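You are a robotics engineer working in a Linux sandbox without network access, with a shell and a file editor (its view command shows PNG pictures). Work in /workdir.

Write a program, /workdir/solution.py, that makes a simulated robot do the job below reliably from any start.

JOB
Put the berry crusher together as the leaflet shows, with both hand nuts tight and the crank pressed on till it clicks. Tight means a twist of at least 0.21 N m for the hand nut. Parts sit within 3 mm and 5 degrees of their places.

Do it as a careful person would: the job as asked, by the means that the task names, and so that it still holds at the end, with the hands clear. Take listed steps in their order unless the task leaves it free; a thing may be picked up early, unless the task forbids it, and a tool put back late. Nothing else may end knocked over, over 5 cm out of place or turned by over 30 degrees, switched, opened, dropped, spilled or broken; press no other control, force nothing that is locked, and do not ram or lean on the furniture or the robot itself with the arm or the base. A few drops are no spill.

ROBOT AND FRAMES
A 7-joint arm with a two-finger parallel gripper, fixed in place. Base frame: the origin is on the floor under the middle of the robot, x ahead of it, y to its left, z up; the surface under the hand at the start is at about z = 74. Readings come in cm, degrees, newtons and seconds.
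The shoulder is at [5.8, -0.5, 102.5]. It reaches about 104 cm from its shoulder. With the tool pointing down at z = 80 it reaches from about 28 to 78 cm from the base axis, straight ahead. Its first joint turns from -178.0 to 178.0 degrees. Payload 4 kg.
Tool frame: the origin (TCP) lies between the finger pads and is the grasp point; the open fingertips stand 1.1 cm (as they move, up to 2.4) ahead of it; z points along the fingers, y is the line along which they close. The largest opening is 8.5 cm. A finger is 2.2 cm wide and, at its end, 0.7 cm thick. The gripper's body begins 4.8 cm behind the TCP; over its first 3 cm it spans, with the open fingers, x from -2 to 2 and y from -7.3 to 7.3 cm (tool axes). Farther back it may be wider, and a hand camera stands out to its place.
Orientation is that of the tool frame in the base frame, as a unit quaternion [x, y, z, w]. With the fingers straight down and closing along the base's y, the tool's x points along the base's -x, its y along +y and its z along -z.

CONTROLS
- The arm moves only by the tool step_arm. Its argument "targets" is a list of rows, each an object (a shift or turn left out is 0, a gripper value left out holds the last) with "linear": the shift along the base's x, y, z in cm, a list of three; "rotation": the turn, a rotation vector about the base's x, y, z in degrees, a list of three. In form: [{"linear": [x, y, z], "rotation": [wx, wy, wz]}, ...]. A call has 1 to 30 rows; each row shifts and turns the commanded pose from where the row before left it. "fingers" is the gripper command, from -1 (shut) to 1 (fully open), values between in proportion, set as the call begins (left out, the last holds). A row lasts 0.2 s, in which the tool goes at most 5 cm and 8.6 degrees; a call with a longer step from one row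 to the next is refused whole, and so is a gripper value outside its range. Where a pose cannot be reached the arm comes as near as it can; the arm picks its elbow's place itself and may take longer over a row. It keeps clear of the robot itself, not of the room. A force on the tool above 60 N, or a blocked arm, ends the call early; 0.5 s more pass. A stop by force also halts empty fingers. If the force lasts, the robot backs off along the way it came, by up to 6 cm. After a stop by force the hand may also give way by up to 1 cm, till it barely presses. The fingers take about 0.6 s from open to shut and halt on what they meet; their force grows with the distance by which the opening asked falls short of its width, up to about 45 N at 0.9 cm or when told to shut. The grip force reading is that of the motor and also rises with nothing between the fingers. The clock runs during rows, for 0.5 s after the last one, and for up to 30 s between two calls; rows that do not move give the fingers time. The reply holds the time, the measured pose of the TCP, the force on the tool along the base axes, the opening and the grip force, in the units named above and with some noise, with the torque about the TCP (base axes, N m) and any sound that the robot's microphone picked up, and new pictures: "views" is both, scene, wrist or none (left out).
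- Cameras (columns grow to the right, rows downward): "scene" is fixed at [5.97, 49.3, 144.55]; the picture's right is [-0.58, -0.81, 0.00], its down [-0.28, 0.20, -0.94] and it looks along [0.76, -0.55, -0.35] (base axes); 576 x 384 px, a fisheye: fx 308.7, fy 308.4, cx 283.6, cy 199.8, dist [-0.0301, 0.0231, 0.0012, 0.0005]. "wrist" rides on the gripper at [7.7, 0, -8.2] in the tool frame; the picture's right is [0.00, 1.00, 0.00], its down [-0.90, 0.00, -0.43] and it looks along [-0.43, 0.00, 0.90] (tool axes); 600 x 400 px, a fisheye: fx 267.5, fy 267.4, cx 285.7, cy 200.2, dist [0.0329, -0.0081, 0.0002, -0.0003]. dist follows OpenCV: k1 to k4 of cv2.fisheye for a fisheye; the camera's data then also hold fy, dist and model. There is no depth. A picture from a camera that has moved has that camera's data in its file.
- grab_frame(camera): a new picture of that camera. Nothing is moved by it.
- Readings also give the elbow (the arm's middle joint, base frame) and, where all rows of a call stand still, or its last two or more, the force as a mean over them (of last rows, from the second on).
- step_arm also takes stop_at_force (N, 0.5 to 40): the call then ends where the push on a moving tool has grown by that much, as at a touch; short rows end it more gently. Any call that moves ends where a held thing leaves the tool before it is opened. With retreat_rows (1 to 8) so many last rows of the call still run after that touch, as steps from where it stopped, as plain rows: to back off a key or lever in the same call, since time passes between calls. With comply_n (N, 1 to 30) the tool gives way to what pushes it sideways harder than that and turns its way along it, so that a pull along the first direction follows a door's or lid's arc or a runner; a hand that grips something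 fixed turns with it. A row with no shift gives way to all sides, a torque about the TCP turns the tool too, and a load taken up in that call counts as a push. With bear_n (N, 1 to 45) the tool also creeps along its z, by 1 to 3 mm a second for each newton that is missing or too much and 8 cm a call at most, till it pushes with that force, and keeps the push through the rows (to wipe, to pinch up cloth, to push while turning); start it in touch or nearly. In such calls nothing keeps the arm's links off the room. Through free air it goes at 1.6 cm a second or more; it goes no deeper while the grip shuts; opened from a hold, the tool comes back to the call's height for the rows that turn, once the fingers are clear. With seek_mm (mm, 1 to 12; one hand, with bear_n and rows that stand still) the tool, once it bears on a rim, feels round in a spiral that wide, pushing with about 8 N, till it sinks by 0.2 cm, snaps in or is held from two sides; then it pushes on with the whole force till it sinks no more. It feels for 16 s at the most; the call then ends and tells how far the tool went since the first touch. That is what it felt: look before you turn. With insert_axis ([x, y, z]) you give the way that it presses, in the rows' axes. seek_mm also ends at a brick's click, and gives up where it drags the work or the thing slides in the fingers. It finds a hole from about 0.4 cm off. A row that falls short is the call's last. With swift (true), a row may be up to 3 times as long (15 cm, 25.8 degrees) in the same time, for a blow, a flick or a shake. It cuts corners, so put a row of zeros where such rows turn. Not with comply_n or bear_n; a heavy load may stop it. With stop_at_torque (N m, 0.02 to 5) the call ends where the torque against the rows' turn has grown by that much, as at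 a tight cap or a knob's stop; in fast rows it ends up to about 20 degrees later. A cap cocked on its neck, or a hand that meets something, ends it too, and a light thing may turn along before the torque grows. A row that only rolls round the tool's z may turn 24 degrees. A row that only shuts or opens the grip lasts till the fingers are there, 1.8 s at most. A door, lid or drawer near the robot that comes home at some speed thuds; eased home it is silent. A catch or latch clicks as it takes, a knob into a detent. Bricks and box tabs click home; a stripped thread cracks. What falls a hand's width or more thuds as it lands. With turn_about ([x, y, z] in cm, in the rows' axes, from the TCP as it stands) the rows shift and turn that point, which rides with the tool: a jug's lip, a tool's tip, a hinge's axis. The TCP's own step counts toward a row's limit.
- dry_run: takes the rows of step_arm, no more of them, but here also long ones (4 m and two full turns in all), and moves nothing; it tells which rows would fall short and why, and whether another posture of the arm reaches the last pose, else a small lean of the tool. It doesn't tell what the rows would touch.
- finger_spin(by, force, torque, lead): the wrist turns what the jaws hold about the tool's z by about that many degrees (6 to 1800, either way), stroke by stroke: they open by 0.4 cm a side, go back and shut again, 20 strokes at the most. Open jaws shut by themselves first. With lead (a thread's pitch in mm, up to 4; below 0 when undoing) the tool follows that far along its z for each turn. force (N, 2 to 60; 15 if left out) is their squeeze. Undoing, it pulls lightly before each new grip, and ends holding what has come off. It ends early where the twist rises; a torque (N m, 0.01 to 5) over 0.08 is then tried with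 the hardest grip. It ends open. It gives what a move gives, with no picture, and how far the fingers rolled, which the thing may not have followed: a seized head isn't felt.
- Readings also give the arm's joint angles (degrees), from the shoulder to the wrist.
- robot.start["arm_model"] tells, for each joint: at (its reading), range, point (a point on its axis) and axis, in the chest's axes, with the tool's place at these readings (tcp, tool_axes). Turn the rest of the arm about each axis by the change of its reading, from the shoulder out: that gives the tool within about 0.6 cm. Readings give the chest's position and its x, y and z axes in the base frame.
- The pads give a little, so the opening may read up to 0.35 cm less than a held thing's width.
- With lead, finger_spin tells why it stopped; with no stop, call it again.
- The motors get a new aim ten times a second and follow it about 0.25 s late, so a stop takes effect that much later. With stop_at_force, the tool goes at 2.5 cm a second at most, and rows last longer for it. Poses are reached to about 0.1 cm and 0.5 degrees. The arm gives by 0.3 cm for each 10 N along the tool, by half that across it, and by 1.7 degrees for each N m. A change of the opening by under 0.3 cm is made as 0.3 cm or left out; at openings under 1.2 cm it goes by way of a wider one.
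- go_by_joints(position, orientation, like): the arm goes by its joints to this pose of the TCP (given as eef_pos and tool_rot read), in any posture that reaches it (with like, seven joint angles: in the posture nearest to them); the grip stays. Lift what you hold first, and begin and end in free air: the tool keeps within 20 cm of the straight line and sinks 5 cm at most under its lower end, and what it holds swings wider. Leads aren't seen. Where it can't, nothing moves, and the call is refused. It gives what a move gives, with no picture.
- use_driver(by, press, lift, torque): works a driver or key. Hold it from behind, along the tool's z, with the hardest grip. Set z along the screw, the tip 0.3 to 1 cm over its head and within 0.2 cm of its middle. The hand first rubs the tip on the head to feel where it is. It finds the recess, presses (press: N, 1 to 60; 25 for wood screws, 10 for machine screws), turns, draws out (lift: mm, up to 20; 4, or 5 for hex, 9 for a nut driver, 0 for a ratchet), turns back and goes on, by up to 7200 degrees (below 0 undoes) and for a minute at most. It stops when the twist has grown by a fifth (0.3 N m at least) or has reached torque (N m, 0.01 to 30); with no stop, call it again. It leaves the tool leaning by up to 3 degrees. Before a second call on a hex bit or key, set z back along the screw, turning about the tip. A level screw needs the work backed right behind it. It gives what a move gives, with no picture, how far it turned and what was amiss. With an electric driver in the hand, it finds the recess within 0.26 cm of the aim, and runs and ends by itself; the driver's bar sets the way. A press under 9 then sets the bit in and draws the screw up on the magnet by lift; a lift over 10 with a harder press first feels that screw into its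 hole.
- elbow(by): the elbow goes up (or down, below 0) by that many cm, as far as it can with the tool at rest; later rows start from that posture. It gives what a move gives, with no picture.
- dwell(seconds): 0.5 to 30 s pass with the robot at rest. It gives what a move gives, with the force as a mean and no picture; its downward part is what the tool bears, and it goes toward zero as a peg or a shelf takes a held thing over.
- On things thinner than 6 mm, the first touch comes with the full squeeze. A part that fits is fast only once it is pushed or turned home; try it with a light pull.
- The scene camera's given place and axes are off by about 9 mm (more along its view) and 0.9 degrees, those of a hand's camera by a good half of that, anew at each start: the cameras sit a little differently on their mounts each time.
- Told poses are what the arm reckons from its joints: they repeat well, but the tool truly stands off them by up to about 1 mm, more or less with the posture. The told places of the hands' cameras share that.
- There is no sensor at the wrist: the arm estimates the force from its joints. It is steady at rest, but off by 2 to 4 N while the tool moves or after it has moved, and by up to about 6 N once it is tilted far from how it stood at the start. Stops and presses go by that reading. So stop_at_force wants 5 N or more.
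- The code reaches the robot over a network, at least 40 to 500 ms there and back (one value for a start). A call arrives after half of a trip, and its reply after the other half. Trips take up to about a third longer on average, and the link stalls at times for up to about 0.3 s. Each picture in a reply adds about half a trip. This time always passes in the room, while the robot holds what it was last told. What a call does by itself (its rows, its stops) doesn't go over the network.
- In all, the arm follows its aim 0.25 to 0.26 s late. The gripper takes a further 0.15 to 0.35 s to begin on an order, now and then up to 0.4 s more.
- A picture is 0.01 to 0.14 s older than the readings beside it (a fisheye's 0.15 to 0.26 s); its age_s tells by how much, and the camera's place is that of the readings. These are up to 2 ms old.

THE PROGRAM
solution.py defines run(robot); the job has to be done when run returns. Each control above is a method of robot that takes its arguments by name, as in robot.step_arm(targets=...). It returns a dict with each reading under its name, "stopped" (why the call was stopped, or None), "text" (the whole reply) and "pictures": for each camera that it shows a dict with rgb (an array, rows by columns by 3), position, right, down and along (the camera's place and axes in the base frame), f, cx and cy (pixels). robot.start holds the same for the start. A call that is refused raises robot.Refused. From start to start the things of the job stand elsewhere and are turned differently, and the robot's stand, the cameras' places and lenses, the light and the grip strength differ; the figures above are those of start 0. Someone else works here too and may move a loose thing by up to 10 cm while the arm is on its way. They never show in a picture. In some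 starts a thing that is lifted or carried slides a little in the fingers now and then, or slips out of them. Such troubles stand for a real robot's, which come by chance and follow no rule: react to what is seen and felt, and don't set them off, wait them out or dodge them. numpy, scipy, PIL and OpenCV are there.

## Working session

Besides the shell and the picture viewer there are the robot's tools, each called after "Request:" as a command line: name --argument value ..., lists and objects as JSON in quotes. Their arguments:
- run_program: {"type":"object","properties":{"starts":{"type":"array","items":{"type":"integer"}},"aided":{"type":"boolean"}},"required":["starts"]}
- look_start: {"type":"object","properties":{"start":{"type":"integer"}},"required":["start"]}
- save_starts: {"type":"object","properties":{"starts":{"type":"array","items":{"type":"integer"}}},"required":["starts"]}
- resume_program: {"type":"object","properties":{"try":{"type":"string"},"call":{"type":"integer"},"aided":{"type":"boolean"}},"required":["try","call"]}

Start 0 reads:
t: 0.0
eef_pos: [46.37, -28.33, 103.76]
tool_rot: [-0.001, 1.0, -0.001, 0.0]
wrist_force: [0.0, 0.0, 0.0]
wrist_torque: [0.0, 0.0, 0.0]
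width: 8.53
grip_force: 0.1
joint angles: [-19.8, 26.6, 25.2, 75.2, -11.1, 80.5, -135.5]
elbow: [23.8, -7.03, 140.0]
chest position: [0.0, 0.0, 102.49]
chest axes: [[1.0, -0.0002, 0.0], [0.0002, 1.0, 0.0], [0.0, 0.0, 1.0]]
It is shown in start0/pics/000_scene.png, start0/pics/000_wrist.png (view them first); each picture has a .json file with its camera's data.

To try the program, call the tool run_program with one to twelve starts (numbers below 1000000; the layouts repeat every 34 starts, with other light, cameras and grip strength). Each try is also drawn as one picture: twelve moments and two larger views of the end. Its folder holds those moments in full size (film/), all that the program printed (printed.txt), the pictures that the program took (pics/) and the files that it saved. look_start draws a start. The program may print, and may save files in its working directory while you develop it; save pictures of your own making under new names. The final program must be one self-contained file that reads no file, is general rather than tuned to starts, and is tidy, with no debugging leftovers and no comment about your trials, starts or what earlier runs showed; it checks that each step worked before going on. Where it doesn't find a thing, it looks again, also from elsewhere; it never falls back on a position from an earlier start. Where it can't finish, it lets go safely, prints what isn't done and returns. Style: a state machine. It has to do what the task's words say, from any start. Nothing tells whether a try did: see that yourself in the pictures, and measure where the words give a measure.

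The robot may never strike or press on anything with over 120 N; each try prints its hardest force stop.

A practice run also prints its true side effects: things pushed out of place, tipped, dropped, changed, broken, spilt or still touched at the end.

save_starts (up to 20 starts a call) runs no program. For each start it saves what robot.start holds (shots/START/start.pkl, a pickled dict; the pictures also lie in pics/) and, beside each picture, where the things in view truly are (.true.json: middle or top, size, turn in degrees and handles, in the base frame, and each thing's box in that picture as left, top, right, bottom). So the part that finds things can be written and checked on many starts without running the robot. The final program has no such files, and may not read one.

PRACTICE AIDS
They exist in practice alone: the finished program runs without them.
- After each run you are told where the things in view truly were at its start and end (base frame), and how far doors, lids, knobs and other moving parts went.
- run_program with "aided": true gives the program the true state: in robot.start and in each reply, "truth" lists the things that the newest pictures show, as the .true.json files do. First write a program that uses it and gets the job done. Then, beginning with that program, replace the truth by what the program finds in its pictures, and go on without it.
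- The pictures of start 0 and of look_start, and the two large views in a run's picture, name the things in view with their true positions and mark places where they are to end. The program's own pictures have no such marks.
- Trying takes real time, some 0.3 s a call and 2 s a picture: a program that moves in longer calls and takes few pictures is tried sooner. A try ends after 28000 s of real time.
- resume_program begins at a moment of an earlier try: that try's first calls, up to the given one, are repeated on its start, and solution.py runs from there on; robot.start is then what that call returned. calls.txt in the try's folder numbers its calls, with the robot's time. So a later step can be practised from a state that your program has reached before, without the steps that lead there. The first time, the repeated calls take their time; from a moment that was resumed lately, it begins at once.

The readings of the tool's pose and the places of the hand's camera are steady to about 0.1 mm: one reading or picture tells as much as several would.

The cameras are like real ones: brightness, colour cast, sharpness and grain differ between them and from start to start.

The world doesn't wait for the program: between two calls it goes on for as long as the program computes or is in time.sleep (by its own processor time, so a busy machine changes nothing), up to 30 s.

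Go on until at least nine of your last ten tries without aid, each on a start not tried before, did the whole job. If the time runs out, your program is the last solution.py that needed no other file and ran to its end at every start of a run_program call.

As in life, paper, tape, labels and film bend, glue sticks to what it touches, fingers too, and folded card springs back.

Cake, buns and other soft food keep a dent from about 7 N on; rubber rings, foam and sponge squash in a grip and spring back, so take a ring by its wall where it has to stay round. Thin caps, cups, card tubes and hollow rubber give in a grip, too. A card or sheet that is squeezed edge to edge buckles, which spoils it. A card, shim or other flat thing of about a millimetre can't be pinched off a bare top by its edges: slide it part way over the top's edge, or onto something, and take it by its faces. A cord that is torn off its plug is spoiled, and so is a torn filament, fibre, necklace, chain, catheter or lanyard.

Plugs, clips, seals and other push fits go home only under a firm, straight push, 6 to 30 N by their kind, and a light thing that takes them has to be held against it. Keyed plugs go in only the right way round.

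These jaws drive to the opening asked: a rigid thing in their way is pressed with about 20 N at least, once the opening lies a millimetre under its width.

```bash
cd /workdir; ls -laR . | head -50; cat start0/pics/*.json; nproc; python3 -c "import cv2, scipy, numpy; print(cv2.__version__, scipy.__version__, numpy.__version__)"
```

```text
.:
total 16
drwxr-xr-x  4 agent agent 4096 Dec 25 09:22 .
drwxr-xr-x 22 root  root  4096 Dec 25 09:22 ..
drwxr-xr-x  2 agent agent 4096 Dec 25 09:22 pics
drwxr-xr-x  3 agent agent 4096 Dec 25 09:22 start0

./pics:
total 8
drwxr-xr-x 2 agent agent 4096 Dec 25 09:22 .
drwxr-xr-x 4 agent agent 4096 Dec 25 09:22 ..

./start0:
total 12
drwxr-xr-x 3 agent agent 4096 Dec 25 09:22 .
drwxr-xr-x 4 agent agent 4096 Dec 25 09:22 ..
drwxr-xr-x 2 agent agent 4096 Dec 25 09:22 pics

./start0/pics:
total 668
drwxr-xr-x 2 agent agent   4096 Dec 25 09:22 .
drwxr-xr-x 3 agent agent   4096 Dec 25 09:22 ..
-rw-r--r-- 1 agent agent    270 Jan  1  1970 000_scene.json
-rw-r--r-- 1 agent agent 332446 Jan  1  1970 000_scene.png
-rw-r--r-- 1 agent agent    272 Jan  1  1970 000_wrist.json
-rw-r--r-- 1 agent agent 328342 Jan  1  1970 000_wrist.png
{"position": [5.97, 49.3, 144.55], "right": [-0.5844, -0.8115, 0.0], "down": [-0.2835, 0.2042, -0.937], "along": [0.7603, -0.5476, -0.3494], "f": 308.7, "cx": 283.6, "cy": 199.8, "fy": 308.4, "dist": [-0.0301, 0.0231, 0.0012, 0.0005], "model": "fisheye", "age_s": 0.194}{"position": [38.71, -28.38, 112.04], "right": [-0.0043, 1.0, -0.0011], "down": [0.9026, 0.0043, 0.4305], "along": [0.4306, 0.0008, -0.9026], "f": 267.5, "cx": 285.7, "cy": 200.2, "fy": 267.4, "dist": [0.0329, -0.0081, 0.0002, -0.0003], "model": "fisheye", "age_s": 0.203}2
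4.12.0 1.16.1 2.3.5
```

View /workdir/start0/pics/000_scene.png

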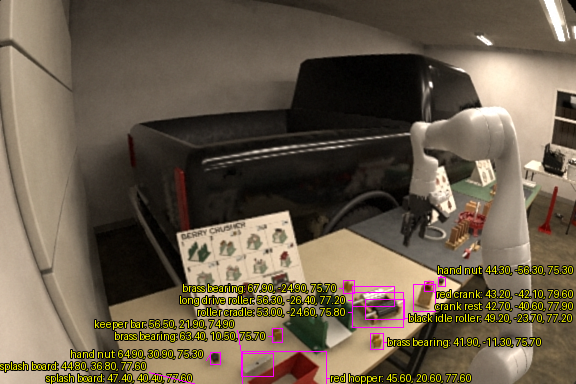

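View /workdir/start0/pics/000_wrist.png

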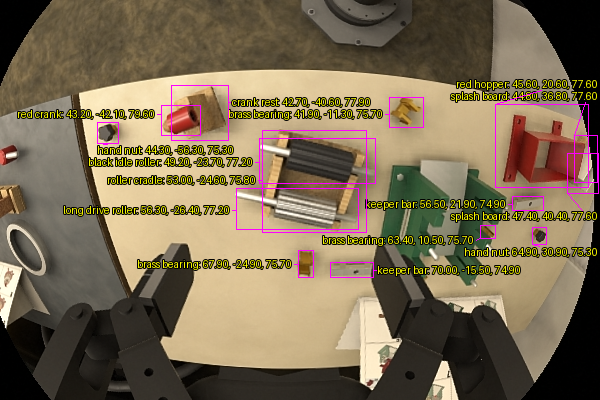

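Request:
save_starts --starts '[0,1,2,3,4,5,6,7,8,9,10,11,12,13,14,15,16,17,18,19]'

```text
shots/0: start.pkl, pics/000_scene.true.json, pics/000_wrist.true.json
shots/1: start.pkl, pics/000_scene.true.json, pics/000_wrist.true.json
shots/2: start.pkl, pics/000_scene.true.json, pics/000_wrist.true.json
shots/3: start.pkl, pics/000_scene.true.json, pics/000_wrist.true.json
shots/4: start.pkl, pics/000_scene.true.json, pics/000_wrist.true.json
shots/5: start.pkl, pics/000_scene.true.json, pics/000_wrist.true.json
shots/6: start.pkl, pics/000_scene.true.json, pics/000_wrist.true.json
shots/7: start.pkl, pics/000_scene.true.json, pics/000_wrist.true.json
shots/8: start.pkl, pics/000_scene.true.json, pics/000_wrist.true.json
shots/9: start.pkl, pics/000_scene.true.json, pics/000_wrist.true.json
shots/10: start.pkl, pics/000_scene.true.json, pics/000_wrist.true.json
shots/11: start.pkl, pics/000_scene.true.json, pics/000_wrist.true.json
shots/12: start.pkl, pics/000_scene.true.json, pics/000_wrist.true.json
shots/13: start.pkl, pics/000_scene.true.json, pics/000_wrist.true.json
shots/14: start.pkl, pics/000_scene.true.json, pics/000_wrist.true.json
shots/15: start.pkl, pics/000_scene.true.json, pics/000_wrist.true.json
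shots/16: start.pkl, pics/000_scene.true.json, pics/000_wrist.true.json
shots/17: start.pkl, pics/000_scene.true.json, pics/000_wrist.true.json
shots/18: start.pkl, pics/000_scene.true.json, pics/000_wrist.true.json
shots/19: start.pkl, pics/000_scene.true.json, pics/000_wrist.true.json
```

Request:
look_start --start 1

```text
t: 0.0
eef_pos: [47.16, 26.99, 106.08]
tool_rot: [0.0, 1.0, 0.0, 0.0]
wrist_force: [0.0, 0.0, 0.0]
wrist_torque: [0.0, 0.0, 0.0]
width: 8.52
grip_force: 0.1
joint angles: [22.8, 26.5, -17.4, 70.6, 7.7, 84.0, 140.7]
elbow: [23.42, 6.69, 140.2]
chest position: [0.01, -0.02, 102.48]
chest axes: [[1.0, -0.0002, 0.0], [0.0002, 1.0, 0.0], [0.0, 0.0, 1.0]]
pictures: runs/002_start1/pics/000_scene.png, runs/002_start1/pics/000_wrist.png
```

```bash
cd /workdir; ls -R shots/0; cat shots/0/pics/000_wrist.true.json; echo; cat shots/0/pics/000_scene.true.json; python3 -c "
import pickle
d=pickle.load(open('shots/0/start.pkl','rb'))
for k,v in d.items():
    if k=='pictures':
        for c,p in v.items(): print(c,{a:(b if a!='rgb' else b.shape) for a,b in p.items()})
    else: print(k,v)
"
```

```text
shots/0:
pics
start.pkl

shots/0/pics:
000_scene.json
000_scene.png
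000_scene.true.json
000_wrist.json
000_wrist.png
000_wrist.true.json
{"time_s": 0.0, "things": [{"name": "brass bearing", "centre": [63.4, 10.5, 75.7], "size": [2.0, 3.1, 3.4], "yaw": 72.0, "tilt": 0, "foot_top_z": [74.0, 77.4], "box": [480, 225, 495, 238]}, {"name": "brass bearing", "centre": [67.9, -24.9, 75.7], "size": [2.0, 3.1, 3.4], "yaw": 83.0, "tilt": 0, "foot_top_z": [74.0, 77.4], "box": [298, 250, 313, 277]}, {"name": "brass bearing", "centre": [41.9, -11.3, 75.7], "size": [2.0, 3.1, 3.4], "yaw": -123.0, "tilt": 0, "foot_top_z": [74.0, 77.4], "box": [389, 97, 423, 127]}, {"name": "splash board", "centre": [47.4, 40.4, 77.6], "size": [10.4, 0.5, 5.6], "yaw": -36.0, "tilt": 0, "foot_top_z": [74.8, 80.3], "box": [567, 153, 598, 193]}, {"name": "splash board", "centre": [44.8, 36.8, 77.6], "size": [10.4, 0.5, 5.6], "yaw": -36.0, "tilt": 0, "foot_top_z": [74.8, 80.3], "box": [574, 135, 597, 182]}, {"name": "long drive roller", "centre": [56.3, -26.4, 77.2], "size": [4.4, 4.4, 18.4], "yaw": -14.0, "tilt": 90, "foot_top_z": [74.7, 79.7], "box": [236, 188, 358, 229]}, {"name": "black idle roller", "centre": [49.2, -23.7, 77.2], "size": [4.4, 4.4, 16.4], "yaw": -14.0, "tilt": 90, "foot_top_z": [74.7, 79.7], "box": [259, 138, 375, 183]}, {"name": "keeper bar", "centre": [70.0, -15.5, 74.9], "size": [1.8, 9.2, 1.9], "yaw": 179.0, "tilt": 0, "foot_top_z": [74.0, 75.9], "box": [330, 262, 373, 277]}, {"name": "keeper bar", "centre": [56.5, 21.9, 74.9], "size": [1.8, 9.2, 1.9], "yaw": -174.0, "tilt": 0, "foot_top_z": [74.0, 75.9], "box": [512, 196, 543, 210]}, {"name": "red hopper", "centre": [45.6, 20.6, 77.6], "size": [12.8, 17.0, 7.2], "yaw": 4.0, "tilt": 0, "foot_top_z": [74.0, 81.2], "box": [495, 104, 588, 187]}, {"name": "hand nut", "centre": [44.3, -56.3, 75.3], "size":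 [2.6, 2.7, 2.7], "yaw": 10.0, "tilt": 0, "foot_top_z": [74.0, 76.7], "box": [97, 122, 118, 143]}, {"name": "hand nut", "centre": [64.9, 30.9, 75.3], "size": [2.6, 2.7, 2.7], "yaw": -14.0, "tilt": 0, "foot_top_z": [74.0, 76.7], "box": [532, 227, 546, 244]}, {"name": "red crank", "centre": [43.2, -42.1, 79.6], "size": [8.0, 2.6, 6.8], "yaw": -72.0, "tilt": 90, "foot_top_z": [75.6, 83.6], "box": [161, 105, 200, 135]}, {"name": "roller cradle", "centre": [53.0, -24.6, 75.8], "size": [12.4, 12.4, 3.6], "yaw": -104.0, "tilt": 0, "foot_top_z": [74.0, 77.6], "box": [262, 130, 366, 232]}, {"name": "crank rest", "centre": [42.7, -40.6, 77.9], "size": [6.0, 6.0, 7.8], "yaw": -72.0, "tilt": 0, "foot_top_z": [74.0, 81.8], "box": [171, 85, 228, 140]}]}
{"time_s": 0.0, "things": [{"name": "brass bearing", "centre": [63.4, 10.5, 75.7], "size": [2.0, 3.1, 3.4], "yaw": 72.0, "tilt": 0, "foot_top_z": [74.0, 77.4], "box": [272, 328, 282, 342]}, {"name": "brass bearing", "centre": [67.9, -24.9, 75.7], "size": [2.0, 3.1, 3.4], "yaw": 83.0, "tilt": 0, "foot_top_z": [74.0, 77.4], "box": [343, 280, 354, 293]}, {"name": "brass bearing", "centre": [41.9, -11.3, 75.7], "size": [2.0, 3.1, 3.4], "yaw": -123.0, "tilt": 0, "foot_top_z": [74.0, 77.4], "box": [370, 333, 383, 349]}, {"name": "splash board", "centre": [47.4, 40.4, 77.6], "size": [10.4, 0.5, 5.6], "yaw": -36.0, "tilt": 0, "foot_top_z": [74.8, 80.3], "box": [199, 388, 222, 436]}, {"name": "splash board", "centre": [44.8, 36.8, 77.6], "size": [10.4, 0.5, 5.6], "yaw": -36.0, "tilt": 0, "foot_top_z": [74.8, 80.3], "box": [221, 390, 238, 437]}, {"name": "long drive roller", "centre": [56.3, -26.4, 77.2], "size": [4.4, 4.4, 18.4], "yaw": -14.0, "tilt": 90, "foot_top_z": [74.7, 79.7], "box": [352, 286, 394, 306]}, {"name": "black idle roller", "centre":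 [49.2, -23.7, 77.2], "size": [4.4, 4.4, 16.4], "yaw": -14.0, "tilt": 90, "foot_top_z": [74.7, 79.7], "box": [365, 299, 404, 319]}, {"name": "keeper bar", "centre": [70.0, -15.5, 74.9], "size": [1.8, 9.2, 1.9], "yaw": 179.0, "tilt": 0, "foot_top_z": [74.0, 75.9]}, {"name": "keeper bar", "centre": [56.5, 21.9, 74.9], "size": [1.8, 9.2, 1.9], "yaw": -174.0, "tilt": 0, "foot_top_z": [74.0, 75.9], "box": [241, 353, 273, 376]}, {"name": "red hopper", "centre": [45.6, 20.6, 77.6], "size": [12.8, 17.0, 7.2], "yaw": 4.0, "tilt": 0, "foot_top_z": [74.0, 81.2], "box": [242, 351, 326, 420]}, {"name": "hand nut", "centre": [44.3, -56.3, 75.3], "size": [2.6, 2.7, 2.7], "yaw": 10.0, "tilt": 0, "foot_top_z": [74.0, 76.7], "box": [438, 277, 445, 286]}, {"name": "hand nut", "centre": [64.9, 30.9, 75.3], "size": [2.6, 2.7, 2.7], "yaw": -14.0, "tilt": 0, "foot_top_z": [74.0, 76.7], "box": [210, 352, 220, 364]}, {"name": "red crank", "centre": [43.2, -42.1, 79.6], "size": [8.0, 2.6, 6.8], "yaw": -72.0, "tilt": 90, "foot_top_z": [75.6, 83.6], "box": [424, 281, 433, 291]}, {"name": "roller cradle", "centre": [53.0, -24.6, 75.8], "size": [12.4, 12.4, 3.6], "yaw": -104.0, "tilt": 0, "foot_top_z": [74.0, 77.6], "box": [352, 292, 403, 327]}, {"name": "crank rest", "centre": [42.7, -40.6, 77.9], "size": [6.0, 6.0, 7.8], "yaw": -72.0, "tilt": 0, "foot_top_z": [74.0, 81.8], "box": [413, 284, 435, 311]}]}stopped None
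text t: 0.0
eef_pos: [46.37, -28.33, 103.76]
tool_rot: [-0.001, 1.0, -0.001, 0.0]
wrist_force: [0.0, 0.0, 0.0]
wrist_torque: [0.0, 0.0, 0.0]
width: 8.53
grip_force: 0.1
joint angles: [-19.8, 26.6, 25.2, 75.2, -11.1, 80.5, -135.5]
elbow: [23.8, -7.03, 140.0]
chest position: [0.0, 0.0, 102.49]
chest axes: [[1.0, -0.0002, 0.0], [0.0002, 1.0, 0.0], [0.0, 0.0, 1.0]]
t 0.0
eef_pos [46.37, -28.33, 103.76]
tool_rot [-0.001, 1.0, -0.001, 0.0]
wrist_force [0.0, 0.0, 0.0]
wrist_torque [0.0, 0.0, 0.0]
width 8.53
grip_force 0.1
joint angles [-19.8, 26.6, 25.2, 75.2, -11.1, 80.5, -135.5]
elbow [23.8, -7.03, 140.0]
chest position [0.0, 0.0, 102.49]
chest axes [[1.0, -0.0002, 0.0], [0.0002, 1.0, 0.0], [0.0, 0.0, 1.0]]
scene {'position': array([  5.97,  49.3 , 144.55]), 'right': array([-0.5844, -0.8115,  0.    ]), 'down': array([-0.2835,  0.2042, -0.937 ]), 'along': array([ 0.7603, -0.5476, -0.3494]), 'f': 308.7, 'cx': 283.6, 'cy': 199.8, 'fy': 308.4, 'dist': array([-0.0301,  0.0231,  0.0012,  0.0005]), 'model': 'fisheye', 'age_s': 0.194, 'rgb': (384, 576, 3)}
wrist {'position': array([ 38.71, -28.38, 112.04]), 'right': array([-0.0043,  1.    , -0.0011]), 'down': array([0.9026, 0.0043, 0.4305]), 'along': array([ 4.306e-01,  8.000e-04, -9.026e-01]), 'f': 267.5, 'cx': 285.7, 'cy': 200.2, 'fy': 267.4, 'dist': array([ 0.0329, -0.0081,  0.0002, -0.0003]), 'model': 'fisheye', 'age_s': 0.203, 'rgb': (400, 600, 3)}
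arm_model {'at': [-19.78, 26.65, 25.19, 75.17, -11.09, 80.51, -135.46], 'range': [[-175.0, 175.0], [-126.0, 126.0], [-175.0, 175.0], [2.0, 145.0], [-175.0, 175.0], [-117.0, 117.0], [-175.0, 175.0]], 'point': [[6.0, 0.0, -12.84], [5.82, -0.51, 0.0], [14.48, -4.3, 18.8], [23.78, -7.03, 37.48], [38.89, -20.97, 33.95], [46.36, -28.27, 32.22], [46.38, -28.29, 15.48]], 'axis': [[0.0, 0.0, 1.0], [0.3385, 0.941, 0.0], [-0.422, 0.1518, -0.8938], [0.6643, 0.7227, -0.1909], [-0.7044, 0.6907, 0.1636], [0.7, 0.7142, -0.0012], [-0.0001, 0.0017, 1.0]], 'slides': [False, False, False, False, False, False, False], 'tcp': [46.38, -28.31, 1.27], 'tool_axes': [[-1.0, -0.002, -0.0001], [-0.002, 1.0, -0.0017], [0.0001, -0.0017, -1.0]]}
```

View /workdir/runs/002_start1/pics/000_wrist.png

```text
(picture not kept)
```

View /workdir/runs/002_start1/pics/000_scene.png

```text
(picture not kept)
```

```bash
cd /workdir; python3 -c "
import json,pickle
for s in range(20):
    th={}
    for c in ('wrist','scene'):
        for t in json.load(open(f'shots/{s}/pics/000_{c}.true.json'))['things']:
            th[(t['name'],tuple(t['centre']))]=t
    d=pickle.load(open(f'shots/{s}/start.pkl','rb'))
    print('---',s,d['eef_pos'],d['tool_rot'],d['chest position'],d['pictures']['scene']['position'], d['pictures']['wrist']['f'])
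    if s<6:
      for k in sorted(th):
        t=th[k]; print('  ',t['name'],t['centre'],t['size'],t['yaw'],t['tilt'],t['foot_top_z'],[ (a,t[a]) for a in t if a not in ('name','centre','size','yaw','tilt','foot_top_z','box')])
"
python3 -c "
import cv2,numpy as np
ims=[cv2.imread(f'/workdir/shots/{s}/pics/000_wrist.png') for s in range(20)]
cv2.imwrite('/tmp/m1.png',np.vstack([np.hstack(ims[i*3:i*3+3]) for i in range(3)]))
cv2.imwrite('/tmp/m2.png',np.vstack([np.hstack(ims[i*3:i*3+3]) for i in range(3,6)]))
"
```

```text
--- 0 [46.37, -28.33, 103.76] [-0.001, 1.0, -0.001, 0.0] [0.0, 0.0, 102.49] [  5.97  49.3  144.55] 267.5
   black idle roller [49.2, -23.7, 77.2] [4.4, 4.4, 16.4] -14.0 90 [74.7, 79.7] []
   brass bearing [41.9, -11.3, 75.7] [2.0, 3.1, 3.4] -123.0 0 [74.0, 77.4] []
   brass bearing [63.4, 10.5, 75.7] [2.0, 3.1, 3.4] 72.0 0 [74.0, 77.4] []
   brass bearing [67.9, -24.9, 75.7] [2.0, 3.1, 3.4] 83.0 0 [74.0, 77.4] []
   crank rest [42.7, -40.6, 77.9] [6.0, 6.0, 7.8] -72.0 0 [74.0, 81.8] []
   hand nut [44.3, -56.3, 75.3] [2.6, 2.7, 2.7] 10.0 0 [74.0, 76.7] []
   hand nut [64.9, 30.9, 75.3] [2.6, 2.7, 2.7] -14.0 0 [74.0, 76.7] []
   keeper bar [56.5, 21.9, 74.9] [1.8, 9.2, 1.9] -174.0 0 [74.0, 75.9] []
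   keeper bar [70.0, -15.5, 74.9] [1.8, 9.2, 1.9] 179.0 0 [74.0, 75.9] []
   long drive roller [56.3, -26.4, 77.2] [4.4, 4.4, 18.4] -14.0 90 [74.7, 79.7] []
   red crank [43.2, -42.1, 79.6] [8.0, 2.6, 6.8] -72.0 90 [75.6, 83.6] []
   red hopper [45.6, 20.6, 77.6] [12.8, 17.0, 7.2] 4.0 0 [74.0, 81.2] []
   roller cradle [53.0, -24.6, 75.8] [12.4, 12.4, 3.6] -104.0 0 [74.0, 77.6] []
   splash board [44.8, 36.8, 77.6] [10.4, 0.5, 5.6] -36.0 0 [74.8, 80.3] []
   splash board [47.4, 40.4, 77.6] [10.4, 0.5, 5.6] -36.0 0 [74.8, 80.3] []
--- 1 [47.16, 26.99, 106.08] [0.0, 1.0, 0.0, 0.0] [0.01, -0.02, 102.48] [  4.99 -63.9  144.35] 267.5
   black idle roller [57.8, -25.3, 77.2] [4.4, 4.4, 16.4] -17.0 90 [74.7, 79.7] []
   board stand [60.3, 38.7, 75.2] [7.4, 9.0, 2.4] -75.0 0 [74.0, 76.4] []
   brass bearing [51.5, -11.6, 75.7] [2.0, 3.1, 3.4] 10.0 0 [74.0, 77.4] []
   brass bearing [52.4, 6.3, 75.7] [2.0, 3.1, 3.4] -36.0 0 [74.0, 77.4] []
   brass bearing [56.5, -4.0, 75.7] [2.0, 3.1, 3.4] 98.0 0 [74.0, 77.4] []
   brass bearing [74.6, -19.7, 75.7] [2.0, 3.1, 3.4] -137.0 0 [74.0, 77.4] []
   hand nut [73.0, 10.9, 75.3] [2.6, 2.7, 2.7] 155.0 0 [74.0, 76.7] []
   hand nut [74.9, -37.5, 75.3] [2.6, 2.7, 2.7] 83.0 0 [74.0, 76.7] []
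   keeper bar [76.9, 24.7, 74.9] [1.8, 9.2, 1.9] -17.0 0 [74.0, 75.9] []
   keeper bar [79.2, -26.2, 74.9] [1.8, 9.2, 1.9] -177.0 0 [74.0, 75.9] []
   long drive roller [64.7, -28.6, 77.2] [4.4, 4.4, 18.4] -17.0 90 [74.7, 79.7] []
   red crank [52.4, -48.7, 79.6] [8.0, 2.6, 6.8] -97.0 90 [75.6, 83.6] []
   red hopper [59.5, 20.0, 77.6] [12.8, 17.0, 7.2] 9.0 0 [74.0, 81.2] []
   splash board [59.7, 40.9, 77.6] [10.4, 0.5, 5.6] 15.0 0 [74.8, 80.3] []
   splash board [60.8, 36.6, 77.6] [10.4, 0.5, 5.6] 15.0 0 [74.8, 80.3] []
--- 2 [43.8, -14.03, 106.59] [0.001, 1.0, 0.001, 0.0] [-0.0, 0.0, 102.49] [ 40.7  -63.94 128.86] 267.5
   black idle roller [51.9, -31.0, 77.2] [4.4, 4.4, 16.4] 4.0 90 [74.7, 79.7] []
   brass bearing [47.0, -15.4, 75.7] [2.0, 3.1, 3.4] 10.0 0 [74.0, 77.4] []
   brass bearing [58.7, 20.7, 75.7] [2.0, 3.1, 3.4] 97.0 0 [74.0, 77.4] []
   brass bearing [60.7, 11.6, 75.7] [2.0, 3.1, 3.4] -104.0 0 [74.0, 77.4] []
   brass bearing [72.4, -14.4, 75.7] [2.0, 3.1, 3.4] 155.0 0 [74.0, 77.4] []
   crank rest [50.2, -44.6, 77.9] [6.0, 6.0, 7.8] -86.0 0 [74.0, 81.8] []
   hand nut [71.6, -33.0, 75.3] [2.6, 2.7, 2.7] 113.0 0 [74.0, 76.7] []
   hand nut [76.2, 0.7, 75.3] [2.6, 2.7, 2.7] 108.0 0 [74.0, 76.7] []
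   keeper bar [43.8, -29.0, 74.9] [1.8, 9.2, 1.9] -150.0 0 [74.0, 75.9] []
   keeper bar [70.5, 23.2, 74.9] [1.8, 9.2, 1.9] 139.0 0 [74.0, 75.9] []
   long drive roller [59.5, -31.5, 77.2] [4.4, 4.4, 18.4] 4.0 90 [74.7, 79.7] []
   red crank [50.3, -46.2, 79.6] [8.0, 2.6, 6.8] -86.0 90 [75.6, 83.6] []
   red hopper [47.8, 15.0, 77.6] [12.8, 17.0, 7.2] 2.0 0 [74.0, 81.2] []
   roller cradle [55.7, -30.8, 75.8] [12.4, 12.4, 3.6] -86.0 0 [74.0, 77.6] []
   splash board [55.1, 34.8, 77.6] [10.4, 0.5, 5.6] 7.0 0 [74.8, 80.3] []
   splash board [55.6, 30.5, 77.6] [10.4, 0.5, 5.6] 7.0 0 [74.8, 80.3] []
--- 3 [34.18, 30.75, 110.08] [0.001, 1.0, 0.0, 0.0] [0.0, 0.0, 102.48] [ 22.13 -49.41 143.88] 267.5
   black idle roller [56.2, -21.6, 77.2] [4.4, 4.4, 16.4] -8.0 90 [74.7, 79.7] []
   board stand [52.8, 37.0, 75.2] [7.4, 9.0, 2.4] -85.0 0 [74.0, 76.4] []
   brass bearing [48.1, -10.3, 75.7] [2.0, 3.1, 3.4] -83.0 0 [74.0, 77.4] []
   brass bearing [50.4, -3.1, 75.7] [2.0, 3.1, 3.4] -118.0 0 [74.0, 77.4] []
   brass bearing [70.7, -17.8, 75.7] [2.0, 3.1, 3.4] 77.0 0 [74.0, 77.4] []
   brass bearing [75.1, 20.4, 75.7] [2.0, 3.1, 3.4] -132.0 0 [74.0, 77.4] []
   hand nut [46.0, -22.0, 75.3] [2.6, 2.7, 2.7] -4.0 0 [74.0, 76.7] []
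   hand nut [75.0, 15.2, 75.3] [2.6, 2.7, 2.7] -138.0 0 [74.0, 76.7] []
   keeper bar [48.9, -29.6, 74.9] [1.8, 9.2, 1.9] 165.0 0 [74.0, 75.9] []
   keeper bar [66.2, 28.1, 74.9] [1.8, 9.2, 1.9] 2.0 0 [74.0, 75.9] []
   long drive roller [63.6, -23.6, 77.2] [4.4, 4.4, 18.4] -8.0 90 [74.7, 79.7] []
   red crank [60.3, -45.3, 79.6] [8.0, 2.6, 6.8] -56.0 90 [75.6, 83.6] []
   red hopper [52.7, 15.9, 77.6] [12.8, 17.0, 7.2] 8.0 0 [74.0, 81.2] []
   splash board [52.6, 39.2, 77.6] [10.4, 0.5, 5.6] 5.0 0 [74.8, 80.3] []
   splash board [53.0, 34.8, 77.6] [10.4, 0.5, 5.6] 5.0 0 [74.8, 80.3] []
--- 4 [44.27, -17.68, 110.82] [0.0, 1.0, 0.0, 0.001] [0.01, -0.01, 102.49] [ 40.74  49.91 143.96] 267.5
   black idle roller [63.7, -33.0, 77.2] [4.4, 4.4, 16.4] -19.0 90 [74.7, 79.7] []
   brass bearing [47.1, -15.9, 75.7] [2.0, 3.1, 3.4] 67.0 0 [74.0, 77.4] []
   brass bearing [47.9, -3.4, 75.7] [2.0, 3.1, 3.4] 26.0 0 [74.0, 77.4] []
   brass bearing [48.9, -10.6, 75.7] [2.0, 3.1, 3.4] 45.0 0 [74.0, 77.4] []
   brass bearing [73.6, -20.7, 75.7] [2.0, 3.1, 3.4] 68.0 0 [74.0, 77.4] []
   hand nut [52.5, -28.5, 75.3] [2.6, 2.7, 2.7] 177.0 0 [74.0, 76.7] []
   hand nut [68.1, 7.1, 75.3] [2.6, 2.7, 2.7] 87.0 0 [74.0, 76.7] []
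   keeper bar [50.6, -35.2, 74.9] [1.8, 9.2, 1.9] -46.0 0 [74.0, 75.9] []
   keeper bar [75.8, 5.1, 74.9] [1.8, 9.2, 1.9] 8.0 0 [74.0, 75.9] []
   long drive roller [70.6, -36.4, 77.2] [4.4, 4.4, 18.4] -19.0 90 [74.7, 79.7] []
   red crank [57.0, -50.0, 79.6] [8.0, 2.6, 6.8] -129.0 90 [75.6, 83.6] []
   red hopper [51.3, 13.7, 77.6] [12.8, 17.0, 7.2] -10.0 0 [74.0, 81.2] []
   splash board [62.6, 34.1, 77.6] [10.4, 0.5, 5.6] -14.0 0 [74.8, 80.3] []
   splash board [63.7, 38.3, 77.6] [10.4, 0.5, 5.6] -14.0 0 [74.8, 80.3] []
--- 5 [44.63, -11.12, 112.95] [0.0, 1.0, 0.0, 0.0] [-0.01, -0.0, 102.48] [  6.22 -50.13 128.63] 267.5
   black idle roller [56.7, -46.2, 77.2] [4.4, 4.4, 16.4] -2.0 90 [74.7, 79.7] []
   brass bearing [56.3, -30.5, 75.7] [2.0, 3.1, 3.4] 142.0 0 [74.0, 77.4] []
   brass bearing [57.6, -61.2, 75.7] [2.0, 3.1, 3.4] -104.0 0 [74.0, 77.4] []
   brass bearing [61.3, 0.6, 75.7] [2.0, 3.1, 3.4] 158.0 0 [74.0, 77.4] []
   brass bearing [64.3, -6.4, 75.7] [2.0, 3.1, 3.4] -122.0 0 [74.0, 77.4] []
   hand nut [39.6, -58.3, 75.3] [2.6, 2.7, 2.7] -53.0 0 [74.0, 76.7] []
   hand nut [73.0, 21.3, 75.3] [2.6, 2.7, 2.7] -176.0 0 [74.0, 76.7] []
   keeper bar [39.3, -28.9, 74.9] [1.8, 9.2, 1.9] 167.0 0 [74.0, 75.9] []
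   keeper bar [41.4, 29.3, 74.9] [1.8, 9.2, 1.9] -23.0 0 [74.0, 75.9] []
   long drive roller [64.2, -47.5, 77.2] [4.4, 4.4, 18.4] -2.0 90 [74.7, 79.7] []
   red crank [46.3, -57.1, 79.6] [8.0, 2.6, 6.8] -96.0 90 [75.6, 83.6] []
   red hopper [47.1, 1.5, 77.6] [12.8, 17.0, 7.2] 8.0 0 [74.0, 81.2] []
   splash board [57.4, 18.1, 77.6] [10.4, 0.5, 5.6] -5.0 0 [74.8, 80.3] []
   splash board [57.8, 22.5, 77.6] [10.4, 0.5, 5.6] -5.0 0 [74.8, 80.3] []
--- 6 [8.4, 36.68, 113.79] [0.0, 1.0, 0.0, 0.0] [0.01, -0.0, 102.5] [ 22.27  65.1  143.76] 267.5
--- 7 [45.65, -5.44, 108.13] [0.0, 1.0, 0.0, 0.0] [0.01, 0.01, 102.47] [  5.87  50.18 128.08] 267.5
--- 8 [34.81, 14.21, 113.19] [-0.001, 1.0, -0.001, 0.0] [0.01, -0.02, 102.46] [ 39.95 -48.86 128.44] 267.5
--- 9 [35.09, 13.48, 112.96] [0.0, 1.0, 0.0, 0.0] [0.01, 0.01, 102.49] [ 40.84 -49.48 128.19] 267.5
--- 10 [36.98, 25.3, 114.24] [0.0, 1.0, 0.0, 0.0] [0.0, -0.01, 102.49] [ 40.4   49.67 127.83] 267.5
--- 11 [28.01, 25.11, 111.88] [0.0, 1.0, 0.0, 0.0] [-0.01, -0.01, 102.47] [ 40.21 -49.63 143.8 ] 267.5
--- 12 [44.31, 0.64, 109.13] [0.0, 1.0, 0.0, 0.001] [-0.0, 0.01, 102.49] [ 40.74 -64.9  143.97] 267.5
--- 13 [43.81, -32.17, 107.04] [-0.001, 1.0, -0.002, 0.0] [-0.02, -0.01, 102.48] [ 21.94 -64.27 127.96] 267.5
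--- 14 [40.86, 20.98, 110.53] [0.001, 1.0, 0.0, 0.0] [-0.01, -0.0, 102.48] [ 40.08 -63.75 128.75] 267.5
--- 15 [43.39, -15.15, 108.35] [-0.002, 1.0, -0.001, 0.0] [-0.0, 0.02, 102.46] [ 22.72 -49.3  128.21] 267.5
--- 16 [46.18, -28.66, 106.81] [0.0, 1.0, 0.0, 0.0] [0.02, 0.01, 102.48] [  4.75 -49.16 144.08] 267.5
--- 17 [47.06, -27.86, 108.32] [0.0, 1.0, -0.001, 0.001] [0.0, 0.0, 102.48] [ 40.17  48.88 144.4 ] 267.5
--- 18 [45.57, -6.39, 106.01] [-0.001, 1.0, 0.001, 0.0] [0.01, 0.02, 102.46] [ 40.19 -49.68 127.77] 267.5
--- 19 [33.25, 31.76, 110.38] [0.0, 1.0, 0.0, 0.0] [0.01, 0.01, 102.49] [ 40.72 -49.64 144.01] 267.5
```

View /tmp/m1.png

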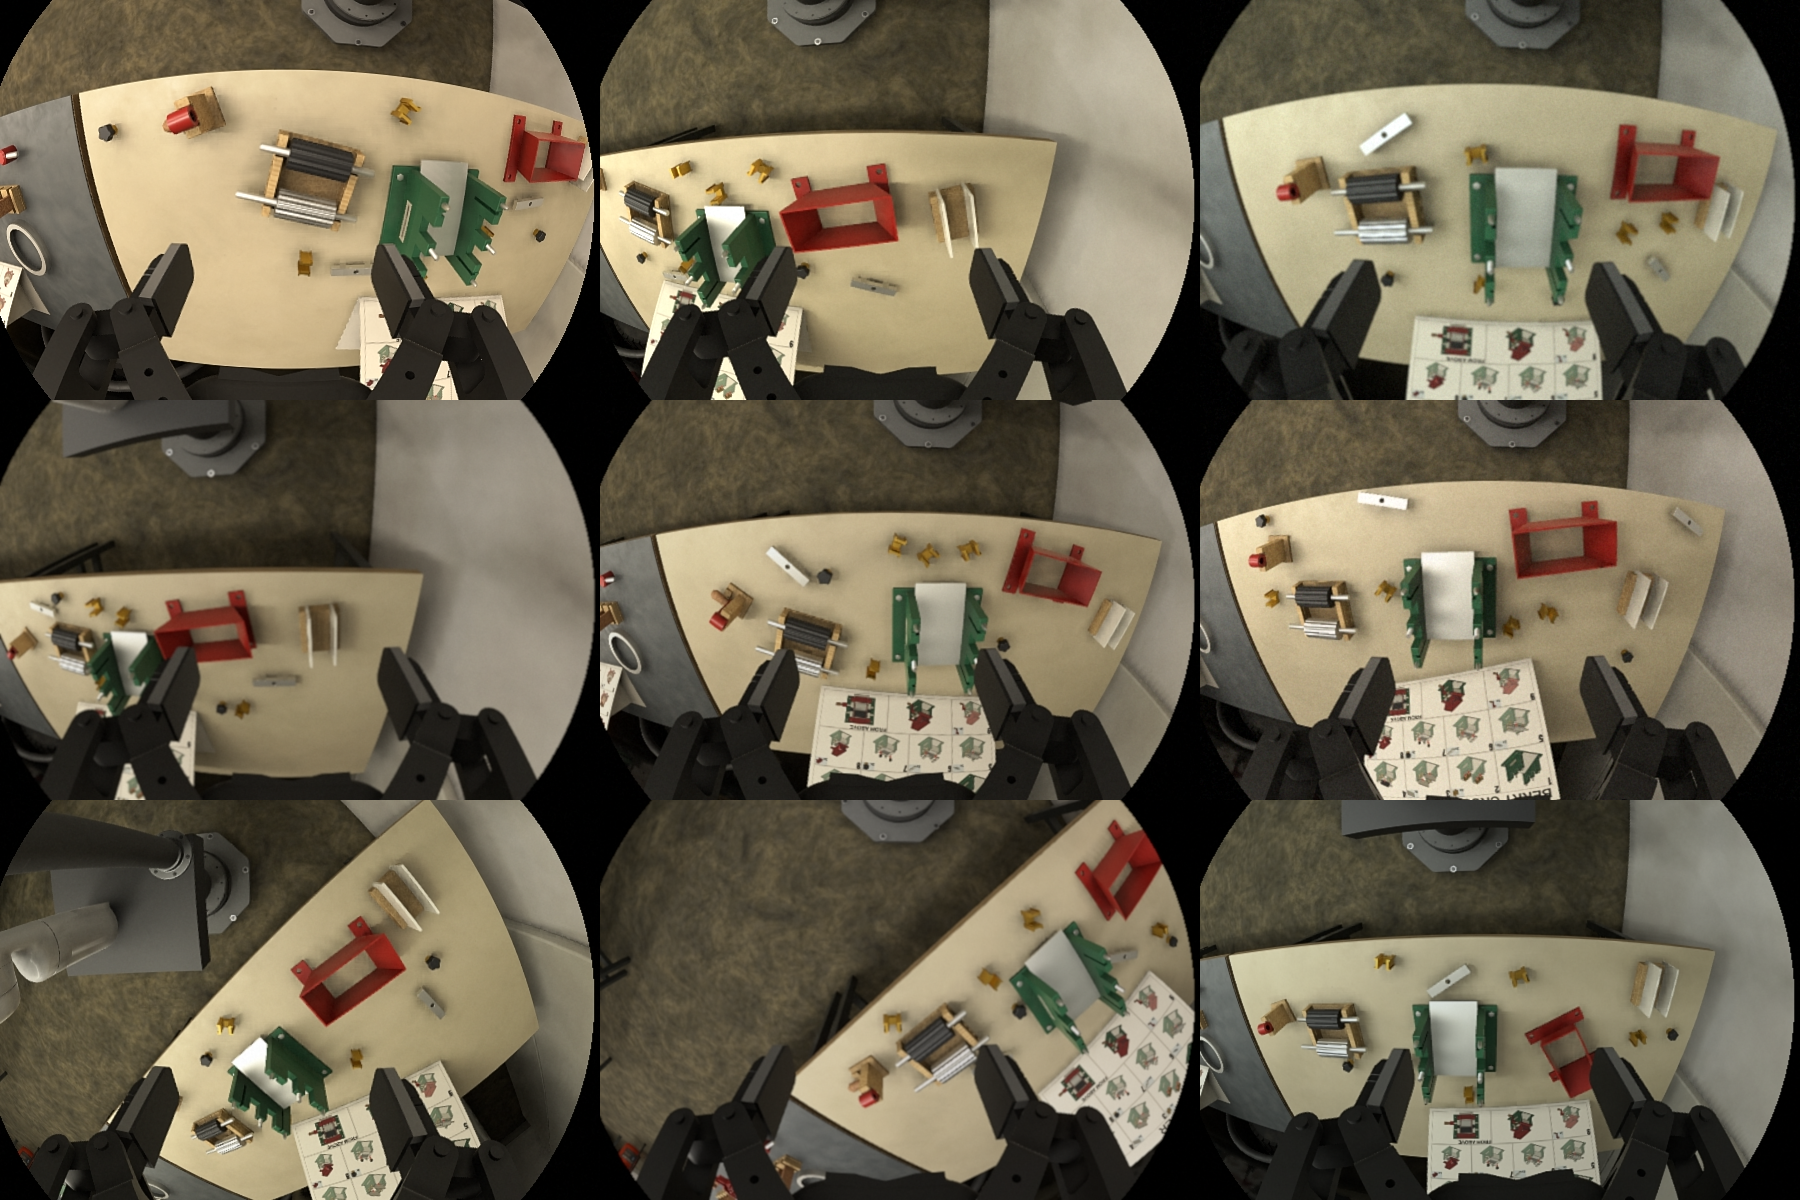

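Request:
save_starts --starts '[20,21,22,23,24,25,26,27,28,29,30,31,32,33]'

```text
shots/20: start.pkl, pics/000_scene.true.json, pics/000_wrist.true.json
shots/21: start.pkl, pics/000_scene.true.json, pics/000_wrist.true.json
shots/22: start.pkl, pics/000_scene.true.json, pics/000_wrist.true.json
shots/23: start.pkl, pics/000_scene.true.json, pics/000_wrist.true.json
shots/24: start.pkl, pics/000_scene.true.json, pics/000_wrist.true.json
shots/25: start.pkl, pics/000_scene.true.json, pics/000_wrist.true.json
shots/26: start.pkl, pics/000_scene.true.json, pics/000_wrist.true.json
shots/27: start.pkl, pics/000_scene.true.json, pics/000_wrist.true.json
shots/28: start.pkl, pics/000_scene.true.json, pics/000_wrist.true.json
shots/29: start.pkl, pics/000_scene.true.json, pics/000_wrist.true.json
shots/30: start.pkl, pics/000_scene.true.json, pics/000_wrist.true.json
shots/31: start.pkl, pics/000_scene.true.json, pics/000_wrist.true.json
shots/32: start.pkl, pics/000_scene.true.json, pics/000_wrist.true.json
shots/33: start.pkl, pics/000_scene.true.json, pics/000_wrist.true.json
```

```bash
cd /workdir; python3 -c "
import cv2,numpy as np
ims=[cv2.imread(f'/workdir/shots/{s}/pics/000_wrist.png') for s in range(9,34)]
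ims=[cv2.resize(i,(400,267),interpolation=cv2.INTER_AREA) for i in ims]
for k,i in enumerate(ims): cv2.putText(i,str(k+9),(5,20),0,0.7,(0,255,255),2)
cv2.imwrite('/tmp/m2.png',np.vstack([np.hstack(ims[i*5:i*5+5]) for i in range(5)]))
"
```

```text
(no output)
```

View /tmp/m2.png

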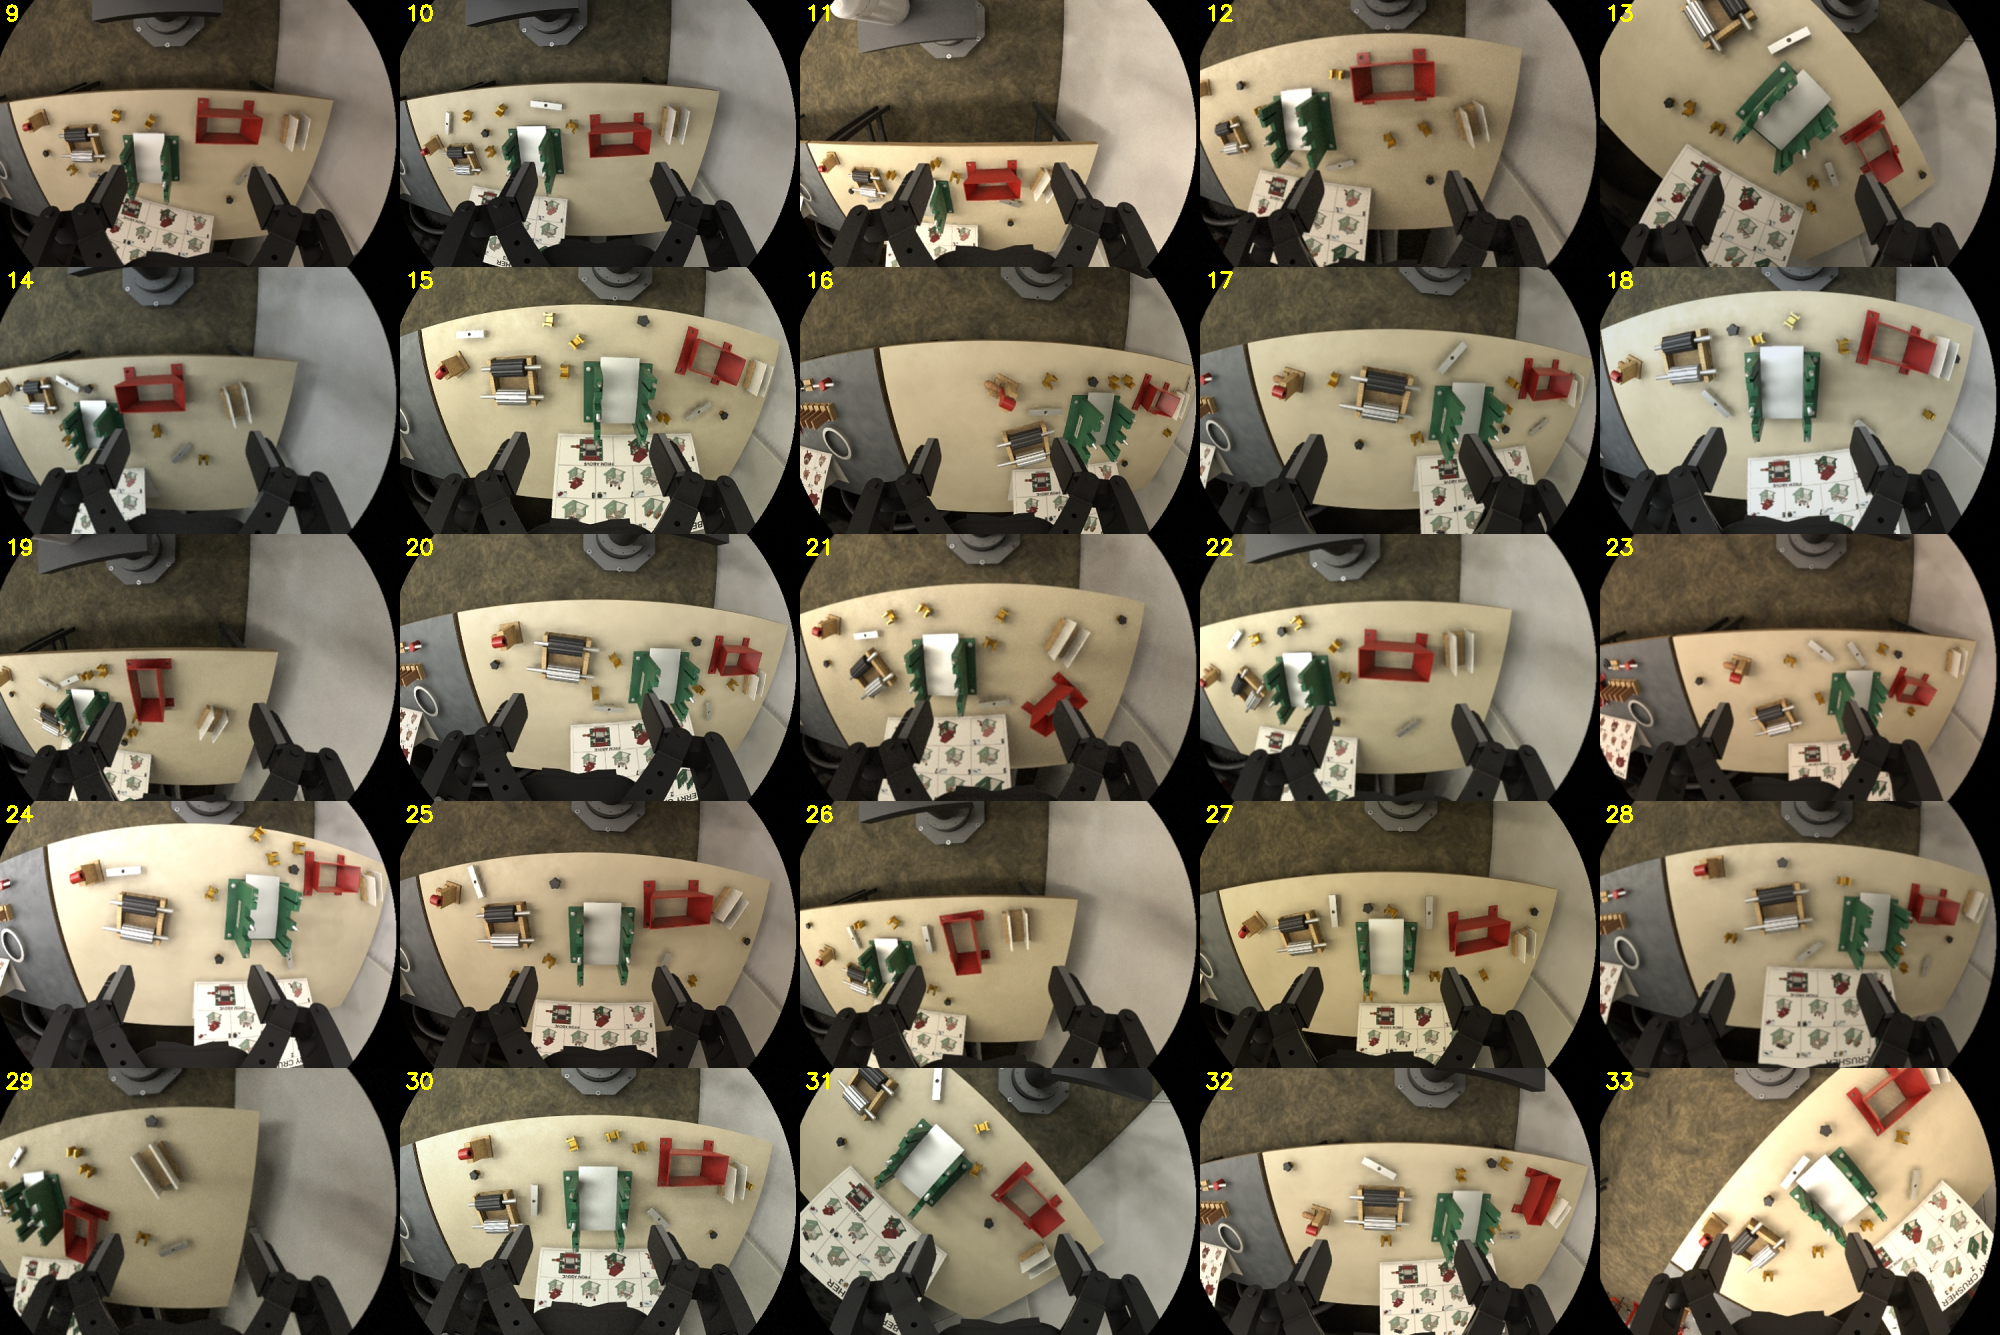

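```bash
mkdir -p /workdir/dev; cd /workdir; cat > dev/geo.py <<'EOF'
import numpy as np, cv2, json, pickle
def loadcam(png):
    c=json.load(open(png[:-4]+'.json')); c['rgb']=cv2.imread(png)[:,:,::-1].copy()
    for k in ('position','right','down','along','dist'): c[k]=np.array(c[k],float)
    return c
def proj(c,P):
    P=np.asarray(P,float); d=P-c['position']
    x=d@c['right'];y=d@c['down'];z=d@c['along']
    r=np.hypot(x,y)+1e-12; th=np.arctan2(r,z); k=c['dist']; t2=th*th
    td=th*(1+t2*(k[0]+t2*(k[1]+t2*(k[2]+t2*k[3]))))
    return np.stack([c['cx']+c['f']*td*x/r,c['cy']+c['fy']*td*y/r],-1)
def ray(c,uv):
    uv=np.asarray(uv,float); a=(uv[...,0]-c['cx'])/c['f']; b=(uv[...,1]-c['cy'])/c['fy']
    td=np.hypot(a,b)+1e-12; th=td.copy(); k=c['dist']
    for _ in range(8):
        t2=th*th; th=td/(1+t2*(k[0]+t2*(k[1]+t2*(k[2]+t2*k[3]))))
    s=np.sin(th)/td
    return (a*s)[...,None]*c['right']+(b*s)[...,None]*c['down']+np.cos(th)[...,None]*c['along']
def onz(c,uv,z):
    r=ray(c,uv); t=(z-c['position'][2])/r[...,2]; return c['position']+r*t[...,None]
def tri(obs):
    A=np.zeros((3,3));b=np.zeros(3)
    for c,uv in obs:
        r=ray(c,uv); r/=np.linalg.norm(r); M=np.eye(3)-np.outer(r,r); A+=M;b+=M@c['position']
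    P=np.linalg.solve(A,b); return P,[np.round(proj(c,P)-uv,1) for c,uv in obs]
def rectify(c,o,u,v,nu,nv,step):
    """image of the plane o+i*u*step+j*v*step"""
    I,J=np.meshgrid(np.arange(nu),np.arange(nv))
    P=np.asarray(o)+I[...,None]*np.asarray(u)*step+J[...,None]*np.asarray(v)*step
    uv=proj(c,P).astype(np.float32)
    return cv2.remap(c['rgb'],uv[...,0],uv[...,1],cv2.INTER_CUBIC)
EOF
python3 -c "
import sys; sys.path.insert(0,'dev')
from geo import *
c=loadcam('shots/2/pics/000_wrist.png')
for uv in [(270,175),(378,177),(268,265),(380,268),(215,317),(400,318)]: print(uv,onz(c,uv,74.5).round(1))
im=np.hstack([cv2.imread(f'shots/{s}/pics/000_scene.png') for s in (2,4,7)])
cv2.imwrite('/tmp/a.png',im)
"
```

```text
(270, 175) [ 50.7 -16.6  74.5]
(378, 177) [51.   1.3 74.5]
(268, 265) [ 69.  -17.6  74.5]
(380, 268) [70.5  5.  74.5]
(215, 317) [ 85.5 -30.8  74.5]
(400, 318) [87.6 14.1 74.5]
```

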